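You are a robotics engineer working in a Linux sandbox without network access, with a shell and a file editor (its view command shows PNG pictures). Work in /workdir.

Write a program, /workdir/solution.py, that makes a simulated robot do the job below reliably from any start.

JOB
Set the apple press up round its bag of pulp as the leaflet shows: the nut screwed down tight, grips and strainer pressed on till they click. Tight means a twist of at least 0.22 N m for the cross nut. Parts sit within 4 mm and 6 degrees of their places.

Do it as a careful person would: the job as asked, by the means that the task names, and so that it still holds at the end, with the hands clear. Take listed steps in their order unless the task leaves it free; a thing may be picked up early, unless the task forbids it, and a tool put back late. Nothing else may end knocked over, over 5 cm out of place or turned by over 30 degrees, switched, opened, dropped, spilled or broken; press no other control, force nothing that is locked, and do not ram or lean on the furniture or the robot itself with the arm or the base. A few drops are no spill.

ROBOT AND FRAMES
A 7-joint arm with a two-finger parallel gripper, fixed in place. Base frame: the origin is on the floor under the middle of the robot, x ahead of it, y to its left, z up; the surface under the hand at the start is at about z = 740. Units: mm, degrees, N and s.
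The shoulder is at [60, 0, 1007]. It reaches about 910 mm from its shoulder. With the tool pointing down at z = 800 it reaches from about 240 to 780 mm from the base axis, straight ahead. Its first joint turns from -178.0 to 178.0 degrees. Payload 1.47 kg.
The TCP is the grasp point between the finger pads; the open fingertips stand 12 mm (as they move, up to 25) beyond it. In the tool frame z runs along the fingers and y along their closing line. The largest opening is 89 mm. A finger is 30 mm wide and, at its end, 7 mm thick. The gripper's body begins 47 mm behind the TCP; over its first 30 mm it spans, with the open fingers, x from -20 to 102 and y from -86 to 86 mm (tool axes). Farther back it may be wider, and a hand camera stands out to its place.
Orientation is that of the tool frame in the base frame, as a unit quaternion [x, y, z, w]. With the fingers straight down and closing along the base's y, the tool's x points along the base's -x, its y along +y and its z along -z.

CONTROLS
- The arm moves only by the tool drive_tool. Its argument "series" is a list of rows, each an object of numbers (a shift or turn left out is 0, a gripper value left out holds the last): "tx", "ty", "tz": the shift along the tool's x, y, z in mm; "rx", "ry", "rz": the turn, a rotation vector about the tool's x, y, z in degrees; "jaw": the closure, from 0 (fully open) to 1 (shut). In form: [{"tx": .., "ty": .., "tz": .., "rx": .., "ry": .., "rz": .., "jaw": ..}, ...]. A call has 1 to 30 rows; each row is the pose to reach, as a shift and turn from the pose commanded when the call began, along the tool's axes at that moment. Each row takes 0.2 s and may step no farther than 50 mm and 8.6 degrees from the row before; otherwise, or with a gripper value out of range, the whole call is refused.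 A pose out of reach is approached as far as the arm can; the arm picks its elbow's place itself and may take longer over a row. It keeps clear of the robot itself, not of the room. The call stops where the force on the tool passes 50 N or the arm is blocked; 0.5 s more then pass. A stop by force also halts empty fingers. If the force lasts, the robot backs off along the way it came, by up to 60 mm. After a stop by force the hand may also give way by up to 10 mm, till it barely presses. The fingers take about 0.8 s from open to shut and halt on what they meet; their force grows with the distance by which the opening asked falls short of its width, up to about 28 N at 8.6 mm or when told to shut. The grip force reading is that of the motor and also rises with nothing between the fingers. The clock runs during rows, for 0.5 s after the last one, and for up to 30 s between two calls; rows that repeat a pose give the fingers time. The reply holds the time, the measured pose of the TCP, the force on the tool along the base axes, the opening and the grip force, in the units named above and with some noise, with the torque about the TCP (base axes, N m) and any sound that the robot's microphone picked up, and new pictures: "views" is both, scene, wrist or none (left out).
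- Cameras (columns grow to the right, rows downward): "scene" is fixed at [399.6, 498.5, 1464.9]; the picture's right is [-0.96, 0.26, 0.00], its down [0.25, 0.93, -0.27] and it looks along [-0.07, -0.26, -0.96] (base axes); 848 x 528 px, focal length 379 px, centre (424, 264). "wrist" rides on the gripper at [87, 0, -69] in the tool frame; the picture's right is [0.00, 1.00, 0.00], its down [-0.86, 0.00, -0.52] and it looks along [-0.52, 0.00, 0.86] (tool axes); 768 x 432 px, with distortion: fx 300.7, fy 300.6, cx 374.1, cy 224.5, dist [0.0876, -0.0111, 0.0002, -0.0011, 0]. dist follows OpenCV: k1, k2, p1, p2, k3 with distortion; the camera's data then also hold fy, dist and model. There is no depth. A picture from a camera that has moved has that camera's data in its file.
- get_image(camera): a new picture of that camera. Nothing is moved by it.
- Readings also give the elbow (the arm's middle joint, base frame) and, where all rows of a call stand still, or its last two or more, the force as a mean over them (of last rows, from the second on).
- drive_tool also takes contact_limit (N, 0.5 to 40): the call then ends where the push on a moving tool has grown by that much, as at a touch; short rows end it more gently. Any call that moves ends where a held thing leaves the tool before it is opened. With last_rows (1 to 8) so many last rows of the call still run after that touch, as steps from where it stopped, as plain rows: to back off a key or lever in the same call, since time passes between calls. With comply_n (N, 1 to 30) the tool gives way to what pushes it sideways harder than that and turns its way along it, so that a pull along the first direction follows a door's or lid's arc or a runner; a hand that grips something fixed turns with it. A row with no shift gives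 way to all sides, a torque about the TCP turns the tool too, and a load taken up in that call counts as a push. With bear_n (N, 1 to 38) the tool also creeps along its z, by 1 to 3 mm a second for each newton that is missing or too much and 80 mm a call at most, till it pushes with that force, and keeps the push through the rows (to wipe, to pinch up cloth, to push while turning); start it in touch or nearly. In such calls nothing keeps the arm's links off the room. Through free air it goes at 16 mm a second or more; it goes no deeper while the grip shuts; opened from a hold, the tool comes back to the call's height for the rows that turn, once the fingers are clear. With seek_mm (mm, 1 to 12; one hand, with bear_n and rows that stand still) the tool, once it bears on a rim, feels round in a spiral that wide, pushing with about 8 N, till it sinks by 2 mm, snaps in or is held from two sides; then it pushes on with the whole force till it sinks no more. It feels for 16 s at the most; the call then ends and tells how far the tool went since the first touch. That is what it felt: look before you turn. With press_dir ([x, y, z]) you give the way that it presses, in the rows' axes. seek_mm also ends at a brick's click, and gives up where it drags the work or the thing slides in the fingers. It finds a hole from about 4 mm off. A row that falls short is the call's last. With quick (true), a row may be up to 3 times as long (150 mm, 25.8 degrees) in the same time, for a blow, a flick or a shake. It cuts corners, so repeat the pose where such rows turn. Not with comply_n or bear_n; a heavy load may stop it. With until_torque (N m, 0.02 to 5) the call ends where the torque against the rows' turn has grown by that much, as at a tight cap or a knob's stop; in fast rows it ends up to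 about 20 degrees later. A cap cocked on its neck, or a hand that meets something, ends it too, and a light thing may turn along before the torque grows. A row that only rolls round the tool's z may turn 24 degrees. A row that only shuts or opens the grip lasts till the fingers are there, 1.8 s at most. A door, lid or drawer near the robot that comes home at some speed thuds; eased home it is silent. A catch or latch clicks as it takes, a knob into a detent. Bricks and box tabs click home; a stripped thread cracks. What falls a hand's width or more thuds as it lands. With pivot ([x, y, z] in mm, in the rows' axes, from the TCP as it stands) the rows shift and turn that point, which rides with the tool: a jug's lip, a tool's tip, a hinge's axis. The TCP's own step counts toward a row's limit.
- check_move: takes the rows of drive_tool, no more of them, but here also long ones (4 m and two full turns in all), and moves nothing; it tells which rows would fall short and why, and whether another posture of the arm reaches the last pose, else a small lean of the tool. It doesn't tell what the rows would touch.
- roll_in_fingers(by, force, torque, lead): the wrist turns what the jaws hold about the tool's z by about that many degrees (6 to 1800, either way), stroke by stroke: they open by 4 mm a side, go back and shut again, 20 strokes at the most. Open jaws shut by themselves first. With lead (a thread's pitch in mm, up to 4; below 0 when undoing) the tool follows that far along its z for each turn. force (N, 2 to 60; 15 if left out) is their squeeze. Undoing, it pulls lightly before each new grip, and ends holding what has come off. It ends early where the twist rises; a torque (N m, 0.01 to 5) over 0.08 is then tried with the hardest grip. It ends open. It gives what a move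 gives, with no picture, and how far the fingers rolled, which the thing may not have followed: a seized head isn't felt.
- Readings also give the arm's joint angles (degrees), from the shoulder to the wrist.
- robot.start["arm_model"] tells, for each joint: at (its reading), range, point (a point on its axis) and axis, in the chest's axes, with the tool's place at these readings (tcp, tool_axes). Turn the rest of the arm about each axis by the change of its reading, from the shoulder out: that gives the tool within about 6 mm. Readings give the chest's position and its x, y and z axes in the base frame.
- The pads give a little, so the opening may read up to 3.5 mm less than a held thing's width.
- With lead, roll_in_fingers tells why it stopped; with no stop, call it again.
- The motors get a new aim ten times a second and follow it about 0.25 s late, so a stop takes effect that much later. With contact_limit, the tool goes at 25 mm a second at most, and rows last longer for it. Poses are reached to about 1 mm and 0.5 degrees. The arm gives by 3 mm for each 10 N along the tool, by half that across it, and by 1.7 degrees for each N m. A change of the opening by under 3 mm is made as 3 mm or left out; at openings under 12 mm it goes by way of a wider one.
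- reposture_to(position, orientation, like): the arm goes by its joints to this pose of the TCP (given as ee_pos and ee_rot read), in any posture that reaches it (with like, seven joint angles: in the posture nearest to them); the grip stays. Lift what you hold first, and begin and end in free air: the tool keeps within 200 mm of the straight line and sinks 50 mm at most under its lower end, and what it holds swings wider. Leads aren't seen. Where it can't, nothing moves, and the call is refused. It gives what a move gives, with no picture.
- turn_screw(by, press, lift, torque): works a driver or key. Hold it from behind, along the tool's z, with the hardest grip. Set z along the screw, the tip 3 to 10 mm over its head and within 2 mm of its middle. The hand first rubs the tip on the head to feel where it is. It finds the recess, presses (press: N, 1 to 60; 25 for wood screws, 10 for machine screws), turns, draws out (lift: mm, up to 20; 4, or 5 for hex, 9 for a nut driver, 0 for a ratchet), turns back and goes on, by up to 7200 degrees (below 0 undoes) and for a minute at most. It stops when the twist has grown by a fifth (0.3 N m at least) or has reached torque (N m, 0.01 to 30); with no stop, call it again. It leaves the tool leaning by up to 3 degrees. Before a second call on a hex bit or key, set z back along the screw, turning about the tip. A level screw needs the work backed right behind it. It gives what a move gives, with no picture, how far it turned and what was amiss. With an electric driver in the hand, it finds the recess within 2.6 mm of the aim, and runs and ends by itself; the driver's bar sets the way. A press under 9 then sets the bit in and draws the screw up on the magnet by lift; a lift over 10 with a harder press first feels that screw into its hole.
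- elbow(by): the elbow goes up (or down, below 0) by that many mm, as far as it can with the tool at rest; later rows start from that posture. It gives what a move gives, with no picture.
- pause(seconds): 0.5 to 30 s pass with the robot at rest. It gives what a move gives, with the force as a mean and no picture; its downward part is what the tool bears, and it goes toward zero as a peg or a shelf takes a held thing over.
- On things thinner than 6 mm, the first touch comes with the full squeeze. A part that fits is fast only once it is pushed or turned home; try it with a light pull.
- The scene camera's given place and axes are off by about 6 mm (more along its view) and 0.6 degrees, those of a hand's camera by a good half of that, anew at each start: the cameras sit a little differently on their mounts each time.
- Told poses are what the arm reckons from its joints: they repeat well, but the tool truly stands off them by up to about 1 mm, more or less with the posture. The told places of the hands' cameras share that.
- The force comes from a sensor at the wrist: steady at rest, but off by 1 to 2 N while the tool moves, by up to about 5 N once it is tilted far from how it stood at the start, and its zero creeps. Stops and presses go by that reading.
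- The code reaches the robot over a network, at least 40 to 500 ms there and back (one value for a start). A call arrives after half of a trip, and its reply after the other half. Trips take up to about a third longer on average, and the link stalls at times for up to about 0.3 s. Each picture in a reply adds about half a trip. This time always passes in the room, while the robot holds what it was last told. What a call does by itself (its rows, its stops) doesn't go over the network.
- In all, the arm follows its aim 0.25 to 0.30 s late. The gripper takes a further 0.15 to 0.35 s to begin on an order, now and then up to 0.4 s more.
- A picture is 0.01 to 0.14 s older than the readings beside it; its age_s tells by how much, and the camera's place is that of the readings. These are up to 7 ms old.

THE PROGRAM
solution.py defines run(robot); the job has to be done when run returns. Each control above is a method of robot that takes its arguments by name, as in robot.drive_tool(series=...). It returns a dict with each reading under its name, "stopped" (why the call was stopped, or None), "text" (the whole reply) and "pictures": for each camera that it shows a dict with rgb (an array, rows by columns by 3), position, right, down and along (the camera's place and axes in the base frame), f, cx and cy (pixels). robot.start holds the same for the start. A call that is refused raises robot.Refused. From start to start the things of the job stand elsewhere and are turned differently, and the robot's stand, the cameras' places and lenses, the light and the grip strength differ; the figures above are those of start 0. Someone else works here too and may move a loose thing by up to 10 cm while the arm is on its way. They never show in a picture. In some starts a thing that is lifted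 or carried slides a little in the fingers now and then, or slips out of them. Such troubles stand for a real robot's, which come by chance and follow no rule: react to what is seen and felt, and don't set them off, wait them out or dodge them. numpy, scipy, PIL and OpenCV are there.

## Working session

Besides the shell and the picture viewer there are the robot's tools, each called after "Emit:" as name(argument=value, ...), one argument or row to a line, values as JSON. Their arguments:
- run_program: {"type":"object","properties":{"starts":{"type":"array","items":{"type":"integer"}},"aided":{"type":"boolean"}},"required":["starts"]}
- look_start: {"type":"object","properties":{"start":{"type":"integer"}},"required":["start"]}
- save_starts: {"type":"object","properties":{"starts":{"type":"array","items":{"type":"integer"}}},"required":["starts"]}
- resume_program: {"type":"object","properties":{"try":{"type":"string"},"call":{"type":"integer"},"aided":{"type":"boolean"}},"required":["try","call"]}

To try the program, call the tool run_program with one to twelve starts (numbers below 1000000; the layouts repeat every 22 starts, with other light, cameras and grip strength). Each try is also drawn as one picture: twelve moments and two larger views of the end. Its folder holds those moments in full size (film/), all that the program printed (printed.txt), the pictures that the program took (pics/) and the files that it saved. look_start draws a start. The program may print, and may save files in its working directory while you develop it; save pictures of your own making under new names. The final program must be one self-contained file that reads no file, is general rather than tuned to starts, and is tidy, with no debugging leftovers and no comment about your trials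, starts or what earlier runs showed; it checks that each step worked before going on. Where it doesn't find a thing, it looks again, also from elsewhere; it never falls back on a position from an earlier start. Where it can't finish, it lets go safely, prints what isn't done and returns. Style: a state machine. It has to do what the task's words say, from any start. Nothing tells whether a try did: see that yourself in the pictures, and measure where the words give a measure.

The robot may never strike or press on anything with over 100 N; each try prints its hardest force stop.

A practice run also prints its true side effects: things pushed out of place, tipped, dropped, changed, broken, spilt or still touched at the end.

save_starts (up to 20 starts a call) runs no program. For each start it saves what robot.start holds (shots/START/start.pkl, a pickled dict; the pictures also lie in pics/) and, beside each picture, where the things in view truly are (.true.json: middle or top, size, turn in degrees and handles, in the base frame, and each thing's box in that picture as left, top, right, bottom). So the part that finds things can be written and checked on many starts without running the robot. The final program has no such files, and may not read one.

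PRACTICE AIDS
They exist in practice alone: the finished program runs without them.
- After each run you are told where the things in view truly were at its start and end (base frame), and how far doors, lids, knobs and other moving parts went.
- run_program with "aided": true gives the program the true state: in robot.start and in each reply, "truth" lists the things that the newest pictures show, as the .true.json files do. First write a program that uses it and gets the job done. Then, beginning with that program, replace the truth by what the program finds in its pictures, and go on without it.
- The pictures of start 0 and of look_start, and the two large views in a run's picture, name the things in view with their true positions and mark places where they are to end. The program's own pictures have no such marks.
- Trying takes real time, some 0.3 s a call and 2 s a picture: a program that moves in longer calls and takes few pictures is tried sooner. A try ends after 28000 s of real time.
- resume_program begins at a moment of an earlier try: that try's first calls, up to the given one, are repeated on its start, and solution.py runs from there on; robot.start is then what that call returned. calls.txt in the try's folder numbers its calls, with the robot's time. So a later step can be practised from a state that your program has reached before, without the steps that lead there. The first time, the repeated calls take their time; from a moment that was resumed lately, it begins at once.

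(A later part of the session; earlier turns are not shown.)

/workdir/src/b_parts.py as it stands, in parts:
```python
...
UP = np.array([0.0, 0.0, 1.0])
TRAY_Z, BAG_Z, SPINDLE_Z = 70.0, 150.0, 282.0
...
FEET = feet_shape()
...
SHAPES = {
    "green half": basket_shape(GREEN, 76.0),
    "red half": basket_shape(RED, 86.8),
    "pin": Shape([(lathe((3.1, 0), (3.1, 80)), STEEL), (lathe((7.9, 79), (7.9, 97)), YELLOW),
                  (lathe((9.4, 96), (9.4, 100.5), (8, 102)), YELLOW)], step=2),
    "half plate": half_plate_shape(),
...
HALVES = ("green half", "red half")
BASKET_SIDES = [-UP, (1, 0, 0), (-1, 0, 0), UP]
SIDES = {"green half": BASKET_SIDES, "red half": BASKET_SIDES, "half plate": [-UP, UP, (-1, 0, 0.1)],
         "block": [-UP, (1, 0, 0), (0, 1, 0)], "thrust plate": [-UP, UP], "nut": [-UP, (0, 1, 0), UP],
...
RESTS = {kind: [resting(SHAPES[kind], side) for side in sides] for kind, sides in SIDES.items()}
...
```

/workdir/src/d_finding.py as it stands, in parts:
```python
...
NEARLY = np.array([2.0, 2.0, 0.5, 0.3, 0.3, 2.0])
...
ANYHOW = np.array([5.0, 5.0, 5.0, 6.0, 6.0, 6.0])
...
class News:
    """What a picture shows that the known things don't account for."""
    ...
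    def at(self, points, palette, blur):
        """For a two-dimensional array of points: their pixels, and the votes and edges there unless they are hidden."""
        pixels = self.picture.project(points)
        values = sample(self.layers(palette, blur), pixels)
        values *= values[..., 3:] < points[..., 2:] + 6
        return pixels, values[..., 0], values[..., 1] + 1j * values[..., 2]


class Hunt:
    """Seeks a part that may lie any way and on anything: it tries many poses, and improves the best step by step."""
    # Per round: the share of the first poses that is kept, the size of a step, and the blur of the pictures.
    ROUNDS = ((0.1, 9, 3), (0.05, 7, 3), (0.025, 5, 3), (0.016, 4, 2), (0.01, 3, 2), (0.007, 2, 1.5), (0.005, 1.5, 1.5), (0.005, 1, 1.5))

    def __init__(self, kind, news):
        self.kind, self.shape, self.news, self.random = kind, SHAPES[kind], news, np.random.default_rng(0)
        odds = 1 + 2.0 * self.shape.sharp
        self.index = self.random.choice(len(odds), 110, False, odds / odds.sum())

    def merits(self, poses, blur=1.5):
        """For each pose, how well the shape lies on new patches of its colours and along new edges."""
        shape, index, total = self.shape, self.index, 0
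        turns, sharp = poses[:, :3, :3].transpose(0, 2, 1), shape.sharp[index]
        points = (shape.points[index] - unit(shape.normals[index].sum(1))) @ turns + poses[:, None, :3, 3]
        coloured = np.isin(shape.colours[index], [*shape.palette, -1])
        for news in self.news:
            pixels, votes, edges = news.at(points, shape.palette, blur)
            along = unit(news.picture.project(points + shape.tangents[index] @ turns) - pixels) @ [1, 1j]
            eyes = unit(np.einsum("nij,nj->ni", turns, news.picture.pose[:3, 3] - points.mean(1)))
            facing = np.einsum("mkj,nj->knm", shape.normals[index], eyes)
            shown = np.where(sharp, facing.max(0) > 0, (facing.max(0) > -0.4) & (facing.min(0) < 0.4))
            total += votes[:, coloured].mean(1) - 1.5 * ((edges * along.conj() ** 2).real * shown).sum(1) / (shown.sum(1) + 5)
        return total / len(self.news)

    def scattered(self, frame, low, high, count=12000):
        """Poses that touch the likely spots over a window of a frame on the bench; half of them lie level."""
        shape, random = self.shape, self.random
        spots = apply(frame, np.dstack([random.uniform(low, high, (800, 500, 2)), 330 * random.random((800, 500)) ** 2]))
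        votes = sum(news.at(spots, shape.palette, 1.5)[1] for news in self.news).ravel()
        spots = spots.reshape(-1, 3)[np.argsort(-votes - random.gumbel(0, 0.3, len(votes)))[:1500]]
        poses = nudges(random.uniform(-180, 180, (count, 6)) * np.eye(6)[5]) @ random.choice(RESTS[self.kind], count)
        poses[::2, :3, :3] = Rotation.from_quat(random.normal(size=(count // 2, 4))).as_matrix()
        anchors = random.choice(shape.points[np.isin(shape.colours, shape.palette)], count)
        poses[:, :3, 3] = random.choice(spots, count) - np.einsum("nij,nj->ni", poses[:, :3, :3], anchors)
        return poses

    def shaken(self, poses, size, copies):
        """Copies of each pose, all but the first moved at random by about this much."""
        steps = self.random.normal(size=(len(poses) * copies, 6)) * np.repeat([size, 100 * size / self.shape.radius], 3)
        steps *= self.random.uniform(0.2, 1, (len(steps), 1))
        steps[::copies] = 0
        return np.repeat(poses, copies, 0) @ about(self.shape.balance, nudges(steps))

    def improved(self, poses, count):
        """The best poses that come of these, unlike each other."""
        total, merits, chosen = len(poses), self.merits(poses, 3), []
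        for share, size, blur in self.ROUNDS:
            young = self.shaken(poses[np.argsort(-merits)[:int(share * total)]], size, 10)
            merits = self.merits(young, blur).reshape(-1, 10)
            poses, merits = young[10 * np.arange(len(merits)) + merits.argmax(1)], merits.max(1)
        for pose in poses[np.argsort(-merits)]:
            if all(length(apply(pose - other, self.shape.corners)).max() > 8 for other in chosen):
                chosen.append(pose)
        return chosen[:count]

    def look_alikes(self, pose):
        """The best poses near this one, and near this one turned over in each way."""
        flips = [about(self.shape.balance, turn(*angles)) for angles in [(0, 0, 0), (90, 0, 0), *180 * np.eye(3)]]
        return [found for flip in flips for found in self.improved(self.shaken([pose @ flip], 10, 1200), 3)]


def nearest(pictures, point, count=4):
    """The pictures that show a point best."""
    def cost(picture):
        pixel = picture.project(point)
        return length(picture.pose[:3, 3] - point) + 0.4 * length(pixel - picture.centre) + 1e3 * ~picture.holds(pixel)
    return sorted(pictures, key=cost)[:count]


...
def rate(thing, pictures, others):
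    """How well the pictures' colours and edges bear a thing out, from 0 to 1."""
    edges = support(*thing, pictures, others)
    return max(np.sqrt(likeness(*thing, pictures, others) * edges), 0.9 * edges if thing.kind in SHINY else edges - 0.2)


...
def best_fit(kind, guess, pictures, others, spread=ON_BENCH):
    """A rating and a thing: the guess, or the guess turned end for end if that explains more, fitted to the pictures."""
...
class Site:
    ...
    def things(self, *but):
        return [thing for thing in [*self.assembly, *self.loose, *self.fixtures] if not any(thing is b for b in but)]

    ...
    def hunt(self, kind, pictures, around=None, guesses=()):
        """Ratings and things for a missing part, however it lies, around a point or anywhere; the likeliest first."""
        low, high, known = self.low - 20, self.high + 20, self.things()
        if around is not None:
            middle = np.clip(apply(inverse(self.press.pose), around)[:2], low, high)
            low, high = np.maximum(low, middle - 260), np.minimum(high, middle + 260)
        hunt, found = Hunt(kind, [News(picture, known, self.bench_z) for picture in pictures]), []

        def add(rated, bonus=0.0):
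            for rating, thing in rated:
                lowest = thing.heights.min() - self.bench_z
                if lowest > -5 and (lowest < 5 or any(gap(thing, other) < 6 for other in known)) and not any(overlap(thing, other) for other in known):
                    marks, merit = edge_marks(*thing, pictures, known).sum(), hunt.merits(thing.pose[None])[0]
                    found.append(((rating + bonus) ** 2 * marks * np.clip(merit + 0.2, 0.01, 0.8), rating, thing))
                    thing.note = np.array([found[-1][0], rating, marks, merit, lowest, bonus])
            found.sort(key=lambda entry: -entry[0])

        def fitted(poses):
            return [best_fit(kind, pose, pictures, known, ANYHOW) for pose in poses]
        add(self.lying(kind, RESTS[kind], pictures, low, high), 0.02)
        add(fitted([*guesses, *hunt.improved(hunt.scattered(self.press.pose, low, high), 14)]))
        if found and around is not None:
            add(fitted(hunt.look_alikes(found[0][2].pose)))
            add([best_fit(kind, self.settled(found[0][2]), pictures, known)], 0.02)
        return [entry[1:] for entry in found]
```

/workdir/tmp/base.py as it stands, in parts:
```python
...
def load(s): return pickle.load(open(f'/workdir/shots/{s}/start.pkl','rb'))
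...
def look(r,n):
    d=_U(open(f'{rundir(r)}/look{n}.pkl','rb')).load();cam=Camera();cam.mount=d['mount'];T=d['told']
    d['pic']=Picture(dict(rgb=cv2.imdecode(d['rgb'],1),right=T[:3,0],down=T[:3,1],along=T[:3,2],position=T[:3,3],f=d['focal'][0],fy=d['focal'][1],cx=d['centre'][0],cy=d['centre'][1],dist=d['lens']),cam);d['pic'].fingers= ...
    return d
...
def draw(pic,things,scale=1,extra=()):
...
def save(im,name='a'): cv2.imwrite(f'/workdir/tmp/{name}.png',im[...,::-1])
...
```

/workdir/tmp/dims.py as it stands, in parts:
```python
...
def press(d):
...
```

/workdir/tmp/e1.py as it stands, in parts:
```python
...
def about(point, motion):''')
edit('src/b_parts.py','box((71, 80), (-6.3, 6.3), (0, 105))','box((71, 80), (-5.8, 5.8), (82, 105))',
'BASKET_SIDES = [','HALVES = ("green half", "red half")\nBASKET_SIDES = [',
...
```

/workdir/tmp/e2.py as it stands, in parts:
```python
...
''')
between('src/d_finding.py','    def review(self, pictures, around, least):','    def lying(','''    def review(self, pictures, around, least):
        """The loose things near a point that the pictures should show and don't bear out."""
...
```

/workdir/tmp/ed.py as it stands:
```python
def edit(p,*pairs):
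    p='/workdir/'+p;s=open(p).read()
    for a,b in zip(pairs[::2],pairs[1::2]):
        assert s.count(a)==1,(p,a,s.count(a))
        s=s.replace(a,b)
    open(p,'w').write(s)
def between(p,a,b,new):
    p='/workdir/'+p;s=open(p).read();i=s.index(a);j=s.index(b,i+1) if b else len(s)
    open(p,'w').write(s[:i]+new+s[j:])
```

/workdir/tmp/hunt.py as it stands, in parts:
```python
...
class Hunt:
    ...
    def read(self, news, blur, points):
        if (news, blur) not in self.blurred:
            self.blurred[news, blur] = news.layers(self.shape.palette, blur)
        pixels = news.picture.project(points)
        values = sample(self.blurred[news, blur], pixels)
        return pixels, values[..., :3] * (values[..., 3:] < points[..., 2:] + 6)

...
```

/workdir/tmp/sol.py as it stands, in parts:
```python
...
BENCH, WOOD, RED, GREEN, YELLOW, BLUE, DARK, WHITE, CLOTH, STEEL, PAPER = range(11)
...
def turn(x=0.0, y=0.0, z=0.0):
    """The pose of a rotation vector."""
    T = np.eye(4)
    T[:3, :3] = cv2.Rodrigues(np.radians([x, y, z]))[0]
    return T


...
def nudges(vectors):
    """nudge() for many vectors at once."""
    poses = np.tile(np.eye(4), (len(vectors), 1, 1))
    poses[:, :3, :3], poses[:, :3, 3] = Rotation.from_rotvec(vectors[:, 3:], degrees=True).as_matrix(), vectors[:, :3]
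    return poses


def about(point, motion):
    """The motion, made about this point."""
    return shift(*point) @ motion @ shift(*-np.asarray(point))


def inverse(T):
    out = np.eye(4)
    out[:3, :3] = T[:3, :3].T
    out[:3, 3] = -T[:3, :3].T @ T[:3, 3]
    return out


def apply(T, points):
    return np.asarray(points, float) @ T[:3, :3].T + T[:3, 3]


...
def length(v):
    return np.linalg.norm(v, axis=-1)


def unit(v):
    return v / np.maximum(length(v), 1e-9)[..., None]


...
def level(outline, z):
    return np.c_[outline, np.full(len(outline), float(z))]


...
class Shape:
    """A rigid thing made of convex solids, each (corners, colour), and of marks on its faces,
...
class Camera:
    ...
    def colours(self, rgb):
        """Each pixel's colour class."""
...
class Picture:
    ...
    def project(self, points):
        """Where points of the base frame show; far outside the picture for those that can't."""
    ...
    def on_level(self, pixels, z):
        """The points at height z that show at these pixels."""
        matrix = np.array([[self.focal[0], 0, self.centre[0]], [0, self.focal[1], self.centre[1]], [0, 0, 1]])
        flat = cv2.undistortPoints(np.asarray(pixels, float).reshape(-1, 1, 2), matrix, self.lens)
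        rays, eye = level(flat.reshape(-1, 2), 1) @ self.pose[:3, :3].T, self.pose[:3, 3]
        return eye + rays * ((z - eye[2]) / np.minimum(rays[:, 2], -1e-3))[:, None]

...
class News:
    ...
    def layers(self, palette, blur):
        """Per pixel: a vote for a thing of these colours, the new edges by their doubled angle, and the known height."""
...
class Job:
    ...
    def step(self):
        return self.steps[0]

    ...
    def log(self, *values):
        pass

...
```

```bash
cd /workdir/tmp && cat > e3.py <<'E'
from ed import *
edit('src/b_parts.py','BASKET_SIDES = [-UP, (1, 0, 0), (-1, 0, 0), UP]','BASKET_SIDES = [-UP, (1, 0, 0), (-1, 0, -0.1), (-1, 0, 0.5), UP]',
'"half plate": [-UP, UP, (-1, 0, 0.1)],','"half plate": [-UP, (-1, 0, 0.1), (1, 0, 1), (-1, 0, 1), UP],')
between('src/d_finding.py','class Hunt:','def nearest(pictures','''class Hunt:
    """Seeks a part that may lie any way and on anything: it tries many poses, and improves the best step by step."""
    # Per round: the share of the first poses that is kept, the size of a step, and the blur of the pictures.
    ROUNDS = ((0.1, 9, 3), (0.05, 7, 3), (0.03, 5, 3), (0.02, 4, 2), (0.015, 3, 2), (0.01, 2, 1.5), (0.007, 1.5, 1.5), (0.005, 1, 1.5))
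    EDGE, AREA = 1.5, 1.0

    def __init__(self, kind, news, bench):
        self.kind, self.shape, self.news, self.bench, self.random = kind, SHAPES[kind], news, bench, np.random.default_rng(0)
        odds = 1 + 2.0 * self.shape.sharp
        self.index = self.random.choice(len(odds), 110, False, odds / odds.sum())
        self.coloured = np.isin(self.shape.colours[self.index], [*self.shape.palette, -1])
        self.spread = np.linalg.inv(np.cov(self.shape.points[self.index].T))
        self.spread /= np.trace(self.spread) / 3

    def merits(self, poses, blur=1.5):
        """For each pose, how well the shape fills new patches of its colours and lies along new edges."""
        shape, index, total = self.shape, self.index, 0
        turns, sharp = poses[:, :3, :3].transpose(0, 2, 1), shape.sharp[index]
        points = (shape.points[index] - unit(shape.normals[index].sum(1))) @ turns + poses[:, None, :3, 3]
        for news in self.news:
            pixels, votes, edges = news.at(points, shape.palette, blur)
            along = unit(news.picture.project(points + shape.tangents[index] @ turns) - pixels) @ [1, 1j]
            eyes = unit(np.einsum("nij,nj->ni", turns, news.picture.pose[:3, 3] - points.mean(1)))
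            facing = np.einsum("mkj,nj->knm", shape.normals[index], eyes)
            shown = np.where(sharp, facing.max(0) > 0, (facing.max(0) > -0.4) & (facing.min(0) < 0.4))
            area = np.einsum("ni,ij,nj->n", eyes, self.spread, eyes) ** (0.5 * self.AREA)
            total += area * (votes[:, self.coloured].mean(1) - self.EDGE * ((edges * along.conj() ** 2).real * shown).sum(1) / (shown.sum(1) + 5))
        return total / len(self.news)

    def scattered(self, low, high, count=10000):
        """Poses that touch the likely spots in a box of the bench's frame; half of them lie level."""
        shape, random = self.shape, self.random
        spots = apply(self.bench, random.uniform(low, high, (800, 500, 3)))
        votes = sum(news.at(spots, shape.palette, 1.5)[1] for news in self.news).ravel()
        spots = spots.reshape(-1, 3)[np.argsort(-votes - random.gumbel(0, 0.3, len(votes)))[:1500]]
        poses = nudges(random.uniform(-180, 180, (count, 6)) * np.eye(6)[5]) @ random.choice(RESTS[self.kind], count)
        poses[::STRIDE, :3, :3] = Rotation.from_quat(random.normal(size=(count // STRIDE, 4))).as_matrix()
        anchors = random.choice(shape.points[self.index[self.coloured]], count)
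        poses[:, :3, 3] = random.choice(spots, count) - np.einsum("nij,nj->ni", poses[:, :3, :3], anchors)
        return poses

    def shaken(self, poses, size, copies, on_bench):
        """Copies of each pose, all but the first moved at random by about this much; none reaches into the bench."""
        steps = self.random.normal(size=(len(poses) * copies, 6)) * np.repeat([size, 100 * size / self.shape.radius], 3)
        steps *= self.random.uniform(0.2, 1, (len(steps), 1))
        steps[::copies] = 0
        poses = np.repeat(poses, copies, 0) @ about(self.shape.balance, nudges(steps))
        heights = (poses[:, 2, :3] @ self.shape.corners.T).min(1) + poses[:, 2, 3] - self.bench[2, 3]
        poses[:, 2, 3] -= heights if on_bench else np.minimum(heights, 0)
        return poses

    def improved(self, poses, count, on_bench):
        """The best poses that come of these, unlike each other."""
        total, chosen, poses = len(poses), [], self.shaken(poses, 0, 1, on_bench)
        merits = self.merits(poses, 3)
        for share, size, blur in self.ROUNDS:
            young = self.shaken(poses[np.argsort(-merits)[:int(share * total)]], size, 10, on_bench)
            merits = self.merits(young, blur).reshape(-1, 10)
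            poses, merits = young[10 * np.arange(len(merits)) + merits.argmax(1)], merits.max(1)
        for pose in poses[np.argsort(-merits)]:
            if all(length(apply(pose - other, self.shape.corners)).max() > 8 for other in chosen):
                chosen.append(pose)
        return chosen[:count]

    def look_alikes(self, pose, on_bench):
        """The best poses near this one, and near this one turned over in each way."""
        flips = [about(self.shape.balance, turn(*angles)) for angles in [(0, 0, 0), (90, 0, 0), *180 * np.eye(3)]]
        return [found for flip in flips for found in self.improved(self.shaken([pose @ flip], 12, 1500, on_bench), 3, on_bench)]


STRIDE = 2


''')
edit('src/d_finding.py','for picture in pictures]), []','for picture in pictures], self.press.pose), []',
'''        add(fitted([*guesses, *hunt.improved(hunt.scattered(self.press.pose, low, high), 14)]))
''','''        add(fitted([*guesses, *hunt.improved(hunt.scattered([*low, 0], [*high, hunt.shape.radius]), 10, True),
                    *hunt.improved(hunt.scattered([*np.maximum(low, -170), TRAY_Z], [*np.minimum(high, 130), 320]), 10, False)]))
''','hunt.look_alikes(found[0][2].pose)','hunt.look_alikes(found[0][2].pose, found[0][2].heights.min() < self.bench_z + 3)')
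E
python3 e3.py; cat > hs.py <<'E'
from base import *
import re,copy
from scipy.spatial import cKDTree
def triples():
    out=[]
    for d in sorted(glob.glob('/workdir/runs/032*')+glob.glob('/workdir/runs/027*')):
        L=open(d+'/log.txt').read().split('\n')
        for i,l in enumerate(L):
            if l.startswith('search #'):
                ns=[]
                for x in L[i+1:]:
                    if x.startswith('      look'): ns.append(int(x.split()[1]))
                    elif not x.startswith('      '): break
                if len(ns) in(3,8): out.append((os.path.basename(d),ns[:3]))
    return out
def err(a,b):
    A=apply(a.pose,a.shape.points);B=apply(b.pose,b.shape.points)
    return np.percentile(cKDTree(A).query(B)[0],95)
if __name__=='__main__':
    cases=[];cnt={}
    for r,ns in triples():
        try: ds=[look(r,n) for n in ns]
        except Exception as e: continue
        site=ds[0]['site'];pics=[d['pic'] for d in ds]
        if not hasattr(site,'spindle'): continue
        c=pics[0].on_level([pics[0].centre],760)[0]
        for k,t in enumerate(site.loose+site.fitted[-1:]):
            key=(t.kind,t in site.fitted)
            if t.kind!='rack' and length((t.centre-c)[:2])<170 and cnt.get(key,0)<3 and not(key[1] and t.kind not in('block','half plate')):
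                r0,t2=best_fit(t.kind,t.pose,pics,site.things(t),NEARLY)
                if r0>0.4 or key[1]: cases.append((r,ns,k,c,t2.pose));cnt[key]=cnt.get(key,0)+1;print(r,ns,key,round(r0,2))
    pickle.dump(cases,open('hs.pkl','wb'))
E
OMP_NUM_THREADS=1 python3 hs.py | wc -l
cat > hs2.py <<'E'
from hs import *
sol.STRIDE=1
for a in sys.argv[3:]: exec(a)
cases=pickle.load(open('hs.pkl','rb'))[int(sys.argv[1])::int(sys.argv[2])]
for r,ns,k,c,pose in cases:
    ds=[look(r,n) for n in ns];site=ds[0]['site'];pics=[d['pic'] for d in ds]
    site.fixtures=[(Shape([(c,PAPER) for c,_ in sh.solids],step=12) if sh is not FEET else sh,T) for sh,T in site.fixtures]
    t=(site.loose+site.fitted[-1:])[k];fit_=t in site.fitted;(site.fitted if fit_ else site.loose).remove(t);t.pose=pose
    known=site.things();H=Hunt(t.kind,[News(p,known,site.bench_z) for p in pics],site.press.pose)
    m=apply(inverse(site.press.pose),c)[:2];low,high=m-260,m+260
    G=H.improved(H.scattered([*np.maximum(low,-170),70],[*np.minimum(high,130),320]),10,False) if fit_ else H.improved(H.scattered([*low,0],[*high,t.shape.radius]),10,True)
    F=[best_fit(t.kind,g,pics,known,ANYHOW) for g in G];E=[err(f,t) for _,f in F]
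    print(r[9:],t.kind,fit_,'true r %.2f m %.2f'%(rate(t,pics,known),H.merits(pose[None])[0]),'top m %.2f'%H.merits(np.array(G)).max(),'hits',[i for i,e in enumerate(E) if e<3],'best wrong r %.2f'%max([0]+[f[0] for f,e in zip(F,E) if e>=3]),flush=True)
E
(OMP_NUM_THREADS=1 python3 hs2.py 0 2 > o0 &  OMP_NUM_THREADS=1 python3 hs2.py 1 2 > o1; wait); cat o0 o1 | sort -k2,3
```

```text
20
73 block False true r 0.81 m 1.42 top m 1.83 hits [2, 3] best wrong r 0.80
73 block False true r 0.82 m 1.61 top m 1.86 hits [2, 6, 9] best wrong r 0.79
73 block False true r 0.86 m 1.74 top m 1.70 hits [0, 1, 2, 4, 5] best wrong r 0.87
78 dish False true r 0.69 m 1.66 top m 1.75 hits [] best wrong r 0.69
79 dish False true r 0.76 m 1.98 top m 2.06 hits [0, 1, 2, 3, 7, 8] best wrong r 0.62
84 dish False true r 0.69 m 1.74 top m 1.80 hits [] best wrong r 0.67
73 grip False true r 0.86 m 1.92 top m 2.06 hits [0, 1, 2, 3, 4, 5, 6, 7, 8, 9] best wrong r 0.00
73 grip False true r 0.88 m 1.93 top m 2.10 hits [0, 1, 2, 3, 4, 5, 6, 7, 8, 9] best wrong r 0.00
73 grip False true r 0.90 m 1.95 top m 2.17 hits [0, 1, 2, 3, 4, 5, 6] best wrong r 0.00
92 half plate False true r 0.85 m 2.13 top m 1.85 hits [0, 2, 3, 6, 8] best wrong r 0.84
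67 nut False true r 0.67 m 0.85 top m 1.50 hits [] best wrong r 0.15
89 nut False true r 0.55 m 0.61 top m 0.79 hits [] best wrong r 0.20
90 nut False true r 0.73 m 1.18 top m 1.15 hits [] best wrong r 0.14
89 pin False true r 0.68 m 0.24 top m 0.29 hits [9] best wrong r 0.65
78 strainer False true r 0.66 m 0.43 top m 1.41 hits [] best wrong r 0.25
89 strainer False true r 0.68 m 0.60 top m 1.16 hits [] best wrong r 0.26
90 strainer False true r 0.79 m 0.59 top m 1.39 hits [] best wrong r 0.25
73 thrust plate False true r 0.90 m 2.58 top m 2.59 hits [0, 1, 2, 4, 5, 6, 7, 8, 9] best wrong r 0.90
79 thrust plate False true r 0.90 m 2.38 top m 2.41 hits [0, 1, 2, 3, 4, 5, 6, 8, 9] best wrong r 0.90
90 thrust plate False true r 0.90 m 2.34 top m 2.44 hits [0, 1, 2, 3, 4, 5, 6, 7, 8, 9] best wrong r 0.00
```

```bash
cd /workdir/tmp && cat > hv.py <<'E'
from hs import *
cases=pickle.load(open('hs.pkl','rb'));ims=[]
for r,ns,k,c,pose in cases:
    ds=[look(r,n) for n in ns];site=ds[0]['site'];pics=[d['pic'] for d in ds]
    site.fixtures=[(Shape([(c,PAPER) for c,_ in sh.solids],step=12) if sh is not FEET else sh,T) for sh,T in site.fixtures]
    t=(site.loose+site.fitted[-1:])[k]
    if (r[9:],t.kind) not in (('67','nut'),('78','strainer'),('90','nut')): continue
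    site.loose.remove(t);known=site.things();p=pics[1];nw=News(p,known,site.bench_z)
    L=nw.layers(t.shape.palette,1.5)
    v=np.dstack([(L[...,0]+1)*127,np.hypot(L[...,1],L[...,2])*200,np.zeros(L.shape[:2])]).clip(0,255).astype(np.uint8)
    ims.append(np.hstack([draw(p,[t]),v]))
save(np.vstack(ims))
E
python3 hv.py
```

```text
(no output)
```

View /workdir/tmp/a.png

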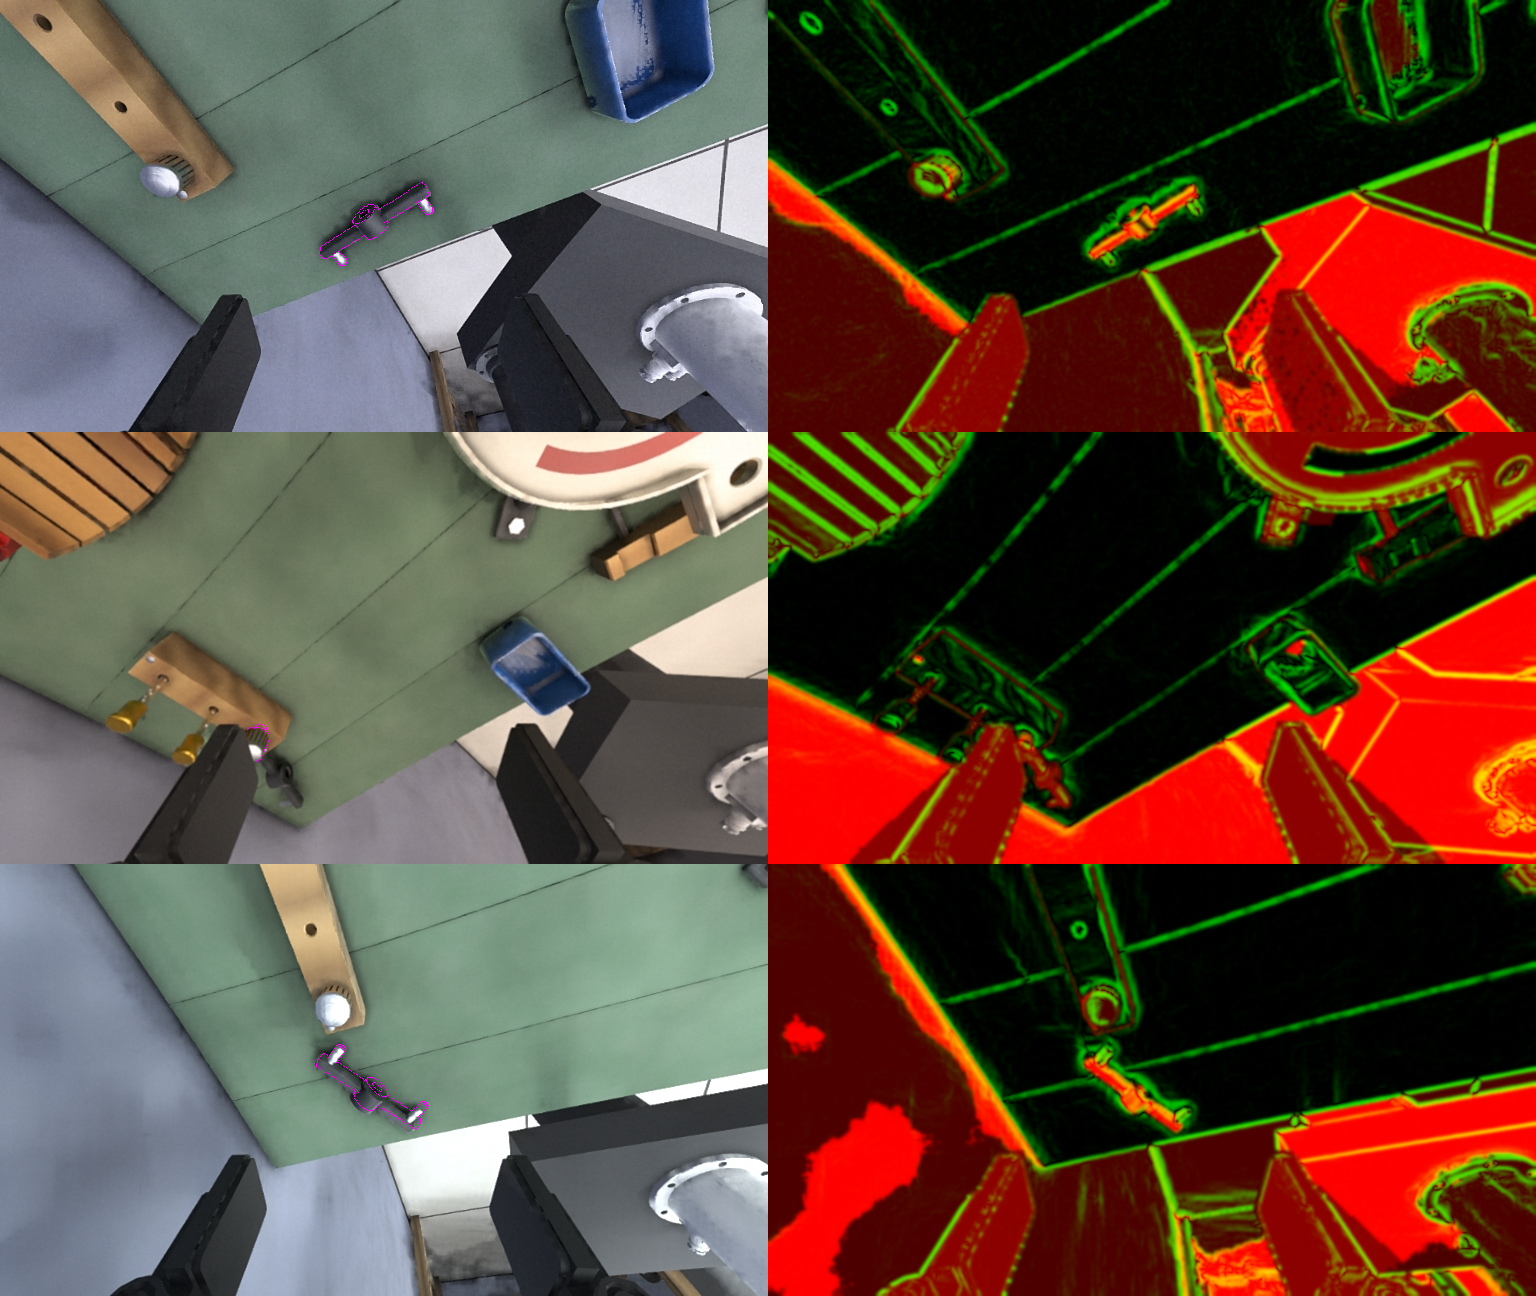

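```bash
cd /workdir; ls; wc -l src/*.py; ls tmp | head -100; ls runs | tail -30
```

```text
__pycache__
build.sh
dev
keep
lg
pics
runs
shots
solution.py
src
start0
tmp
   200 src/a_geometry.py
   197 src/b_parts.py
   281 src/c_pictures.py
   395 src/d_finding.py
   231 src/e_arm.py
   345 src/f_planning.py
    86 src/g_steps.py
   616 src/h_job.py
  2351 total
a.png
b.png
ba.py
base.py
c.png
c1.py
c2.py
c3.py
c4.py
c5.py
c6.py
col.py
dims.pkl
dims.py
dr.py
e.py
e1.py
e2.py
e3.py
e4.py
ed.py
f0.py
f1.py
f2.py
fing.pkl
g.py
hs.pkl
hs.py
hs2.py
hunt.py
hv.py
l3.png
l35.png
m0.jpg
m1.jpg
m2.jpg
m3.jpg
mont.py
mounts.pkl
nd.py
o0
o1
o1.txt
o2.txt
ov.py
p1.py
p2.py
p3.py
p4.py
p5.py
p6.py
p7.py
p8.py
pinlooks.pkl
pins.py
rect.py
rests.pkl
rt.py
site19.pkl
site3.pkl
site35.pkl
site7.pkl
site8.pkl
sm.py
sol.py
st.py
sv.py
sv3.jpg
sv8.jpg
t.py
t1.py
t2.py
t3.py
t4.py
tb.py
tf.py
th.py
tl.py
tn.py
tp.py
tp_all.txt
tr.py
u.py
v.py
026_start76
026_start77
027_start67
027_start73
027_start78
027_start79
027_start80
027_start81
027_start82
027_start83
027_start84
027_start85
027_start86
027_start87
028_start0
029_start86
030_start86
031_start7
032_start101
032_start73
032_start78
032_start79
032_start86
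032_start88
032_start89
032_start90
032_start91
032_start92
032_start93
032_start94
```

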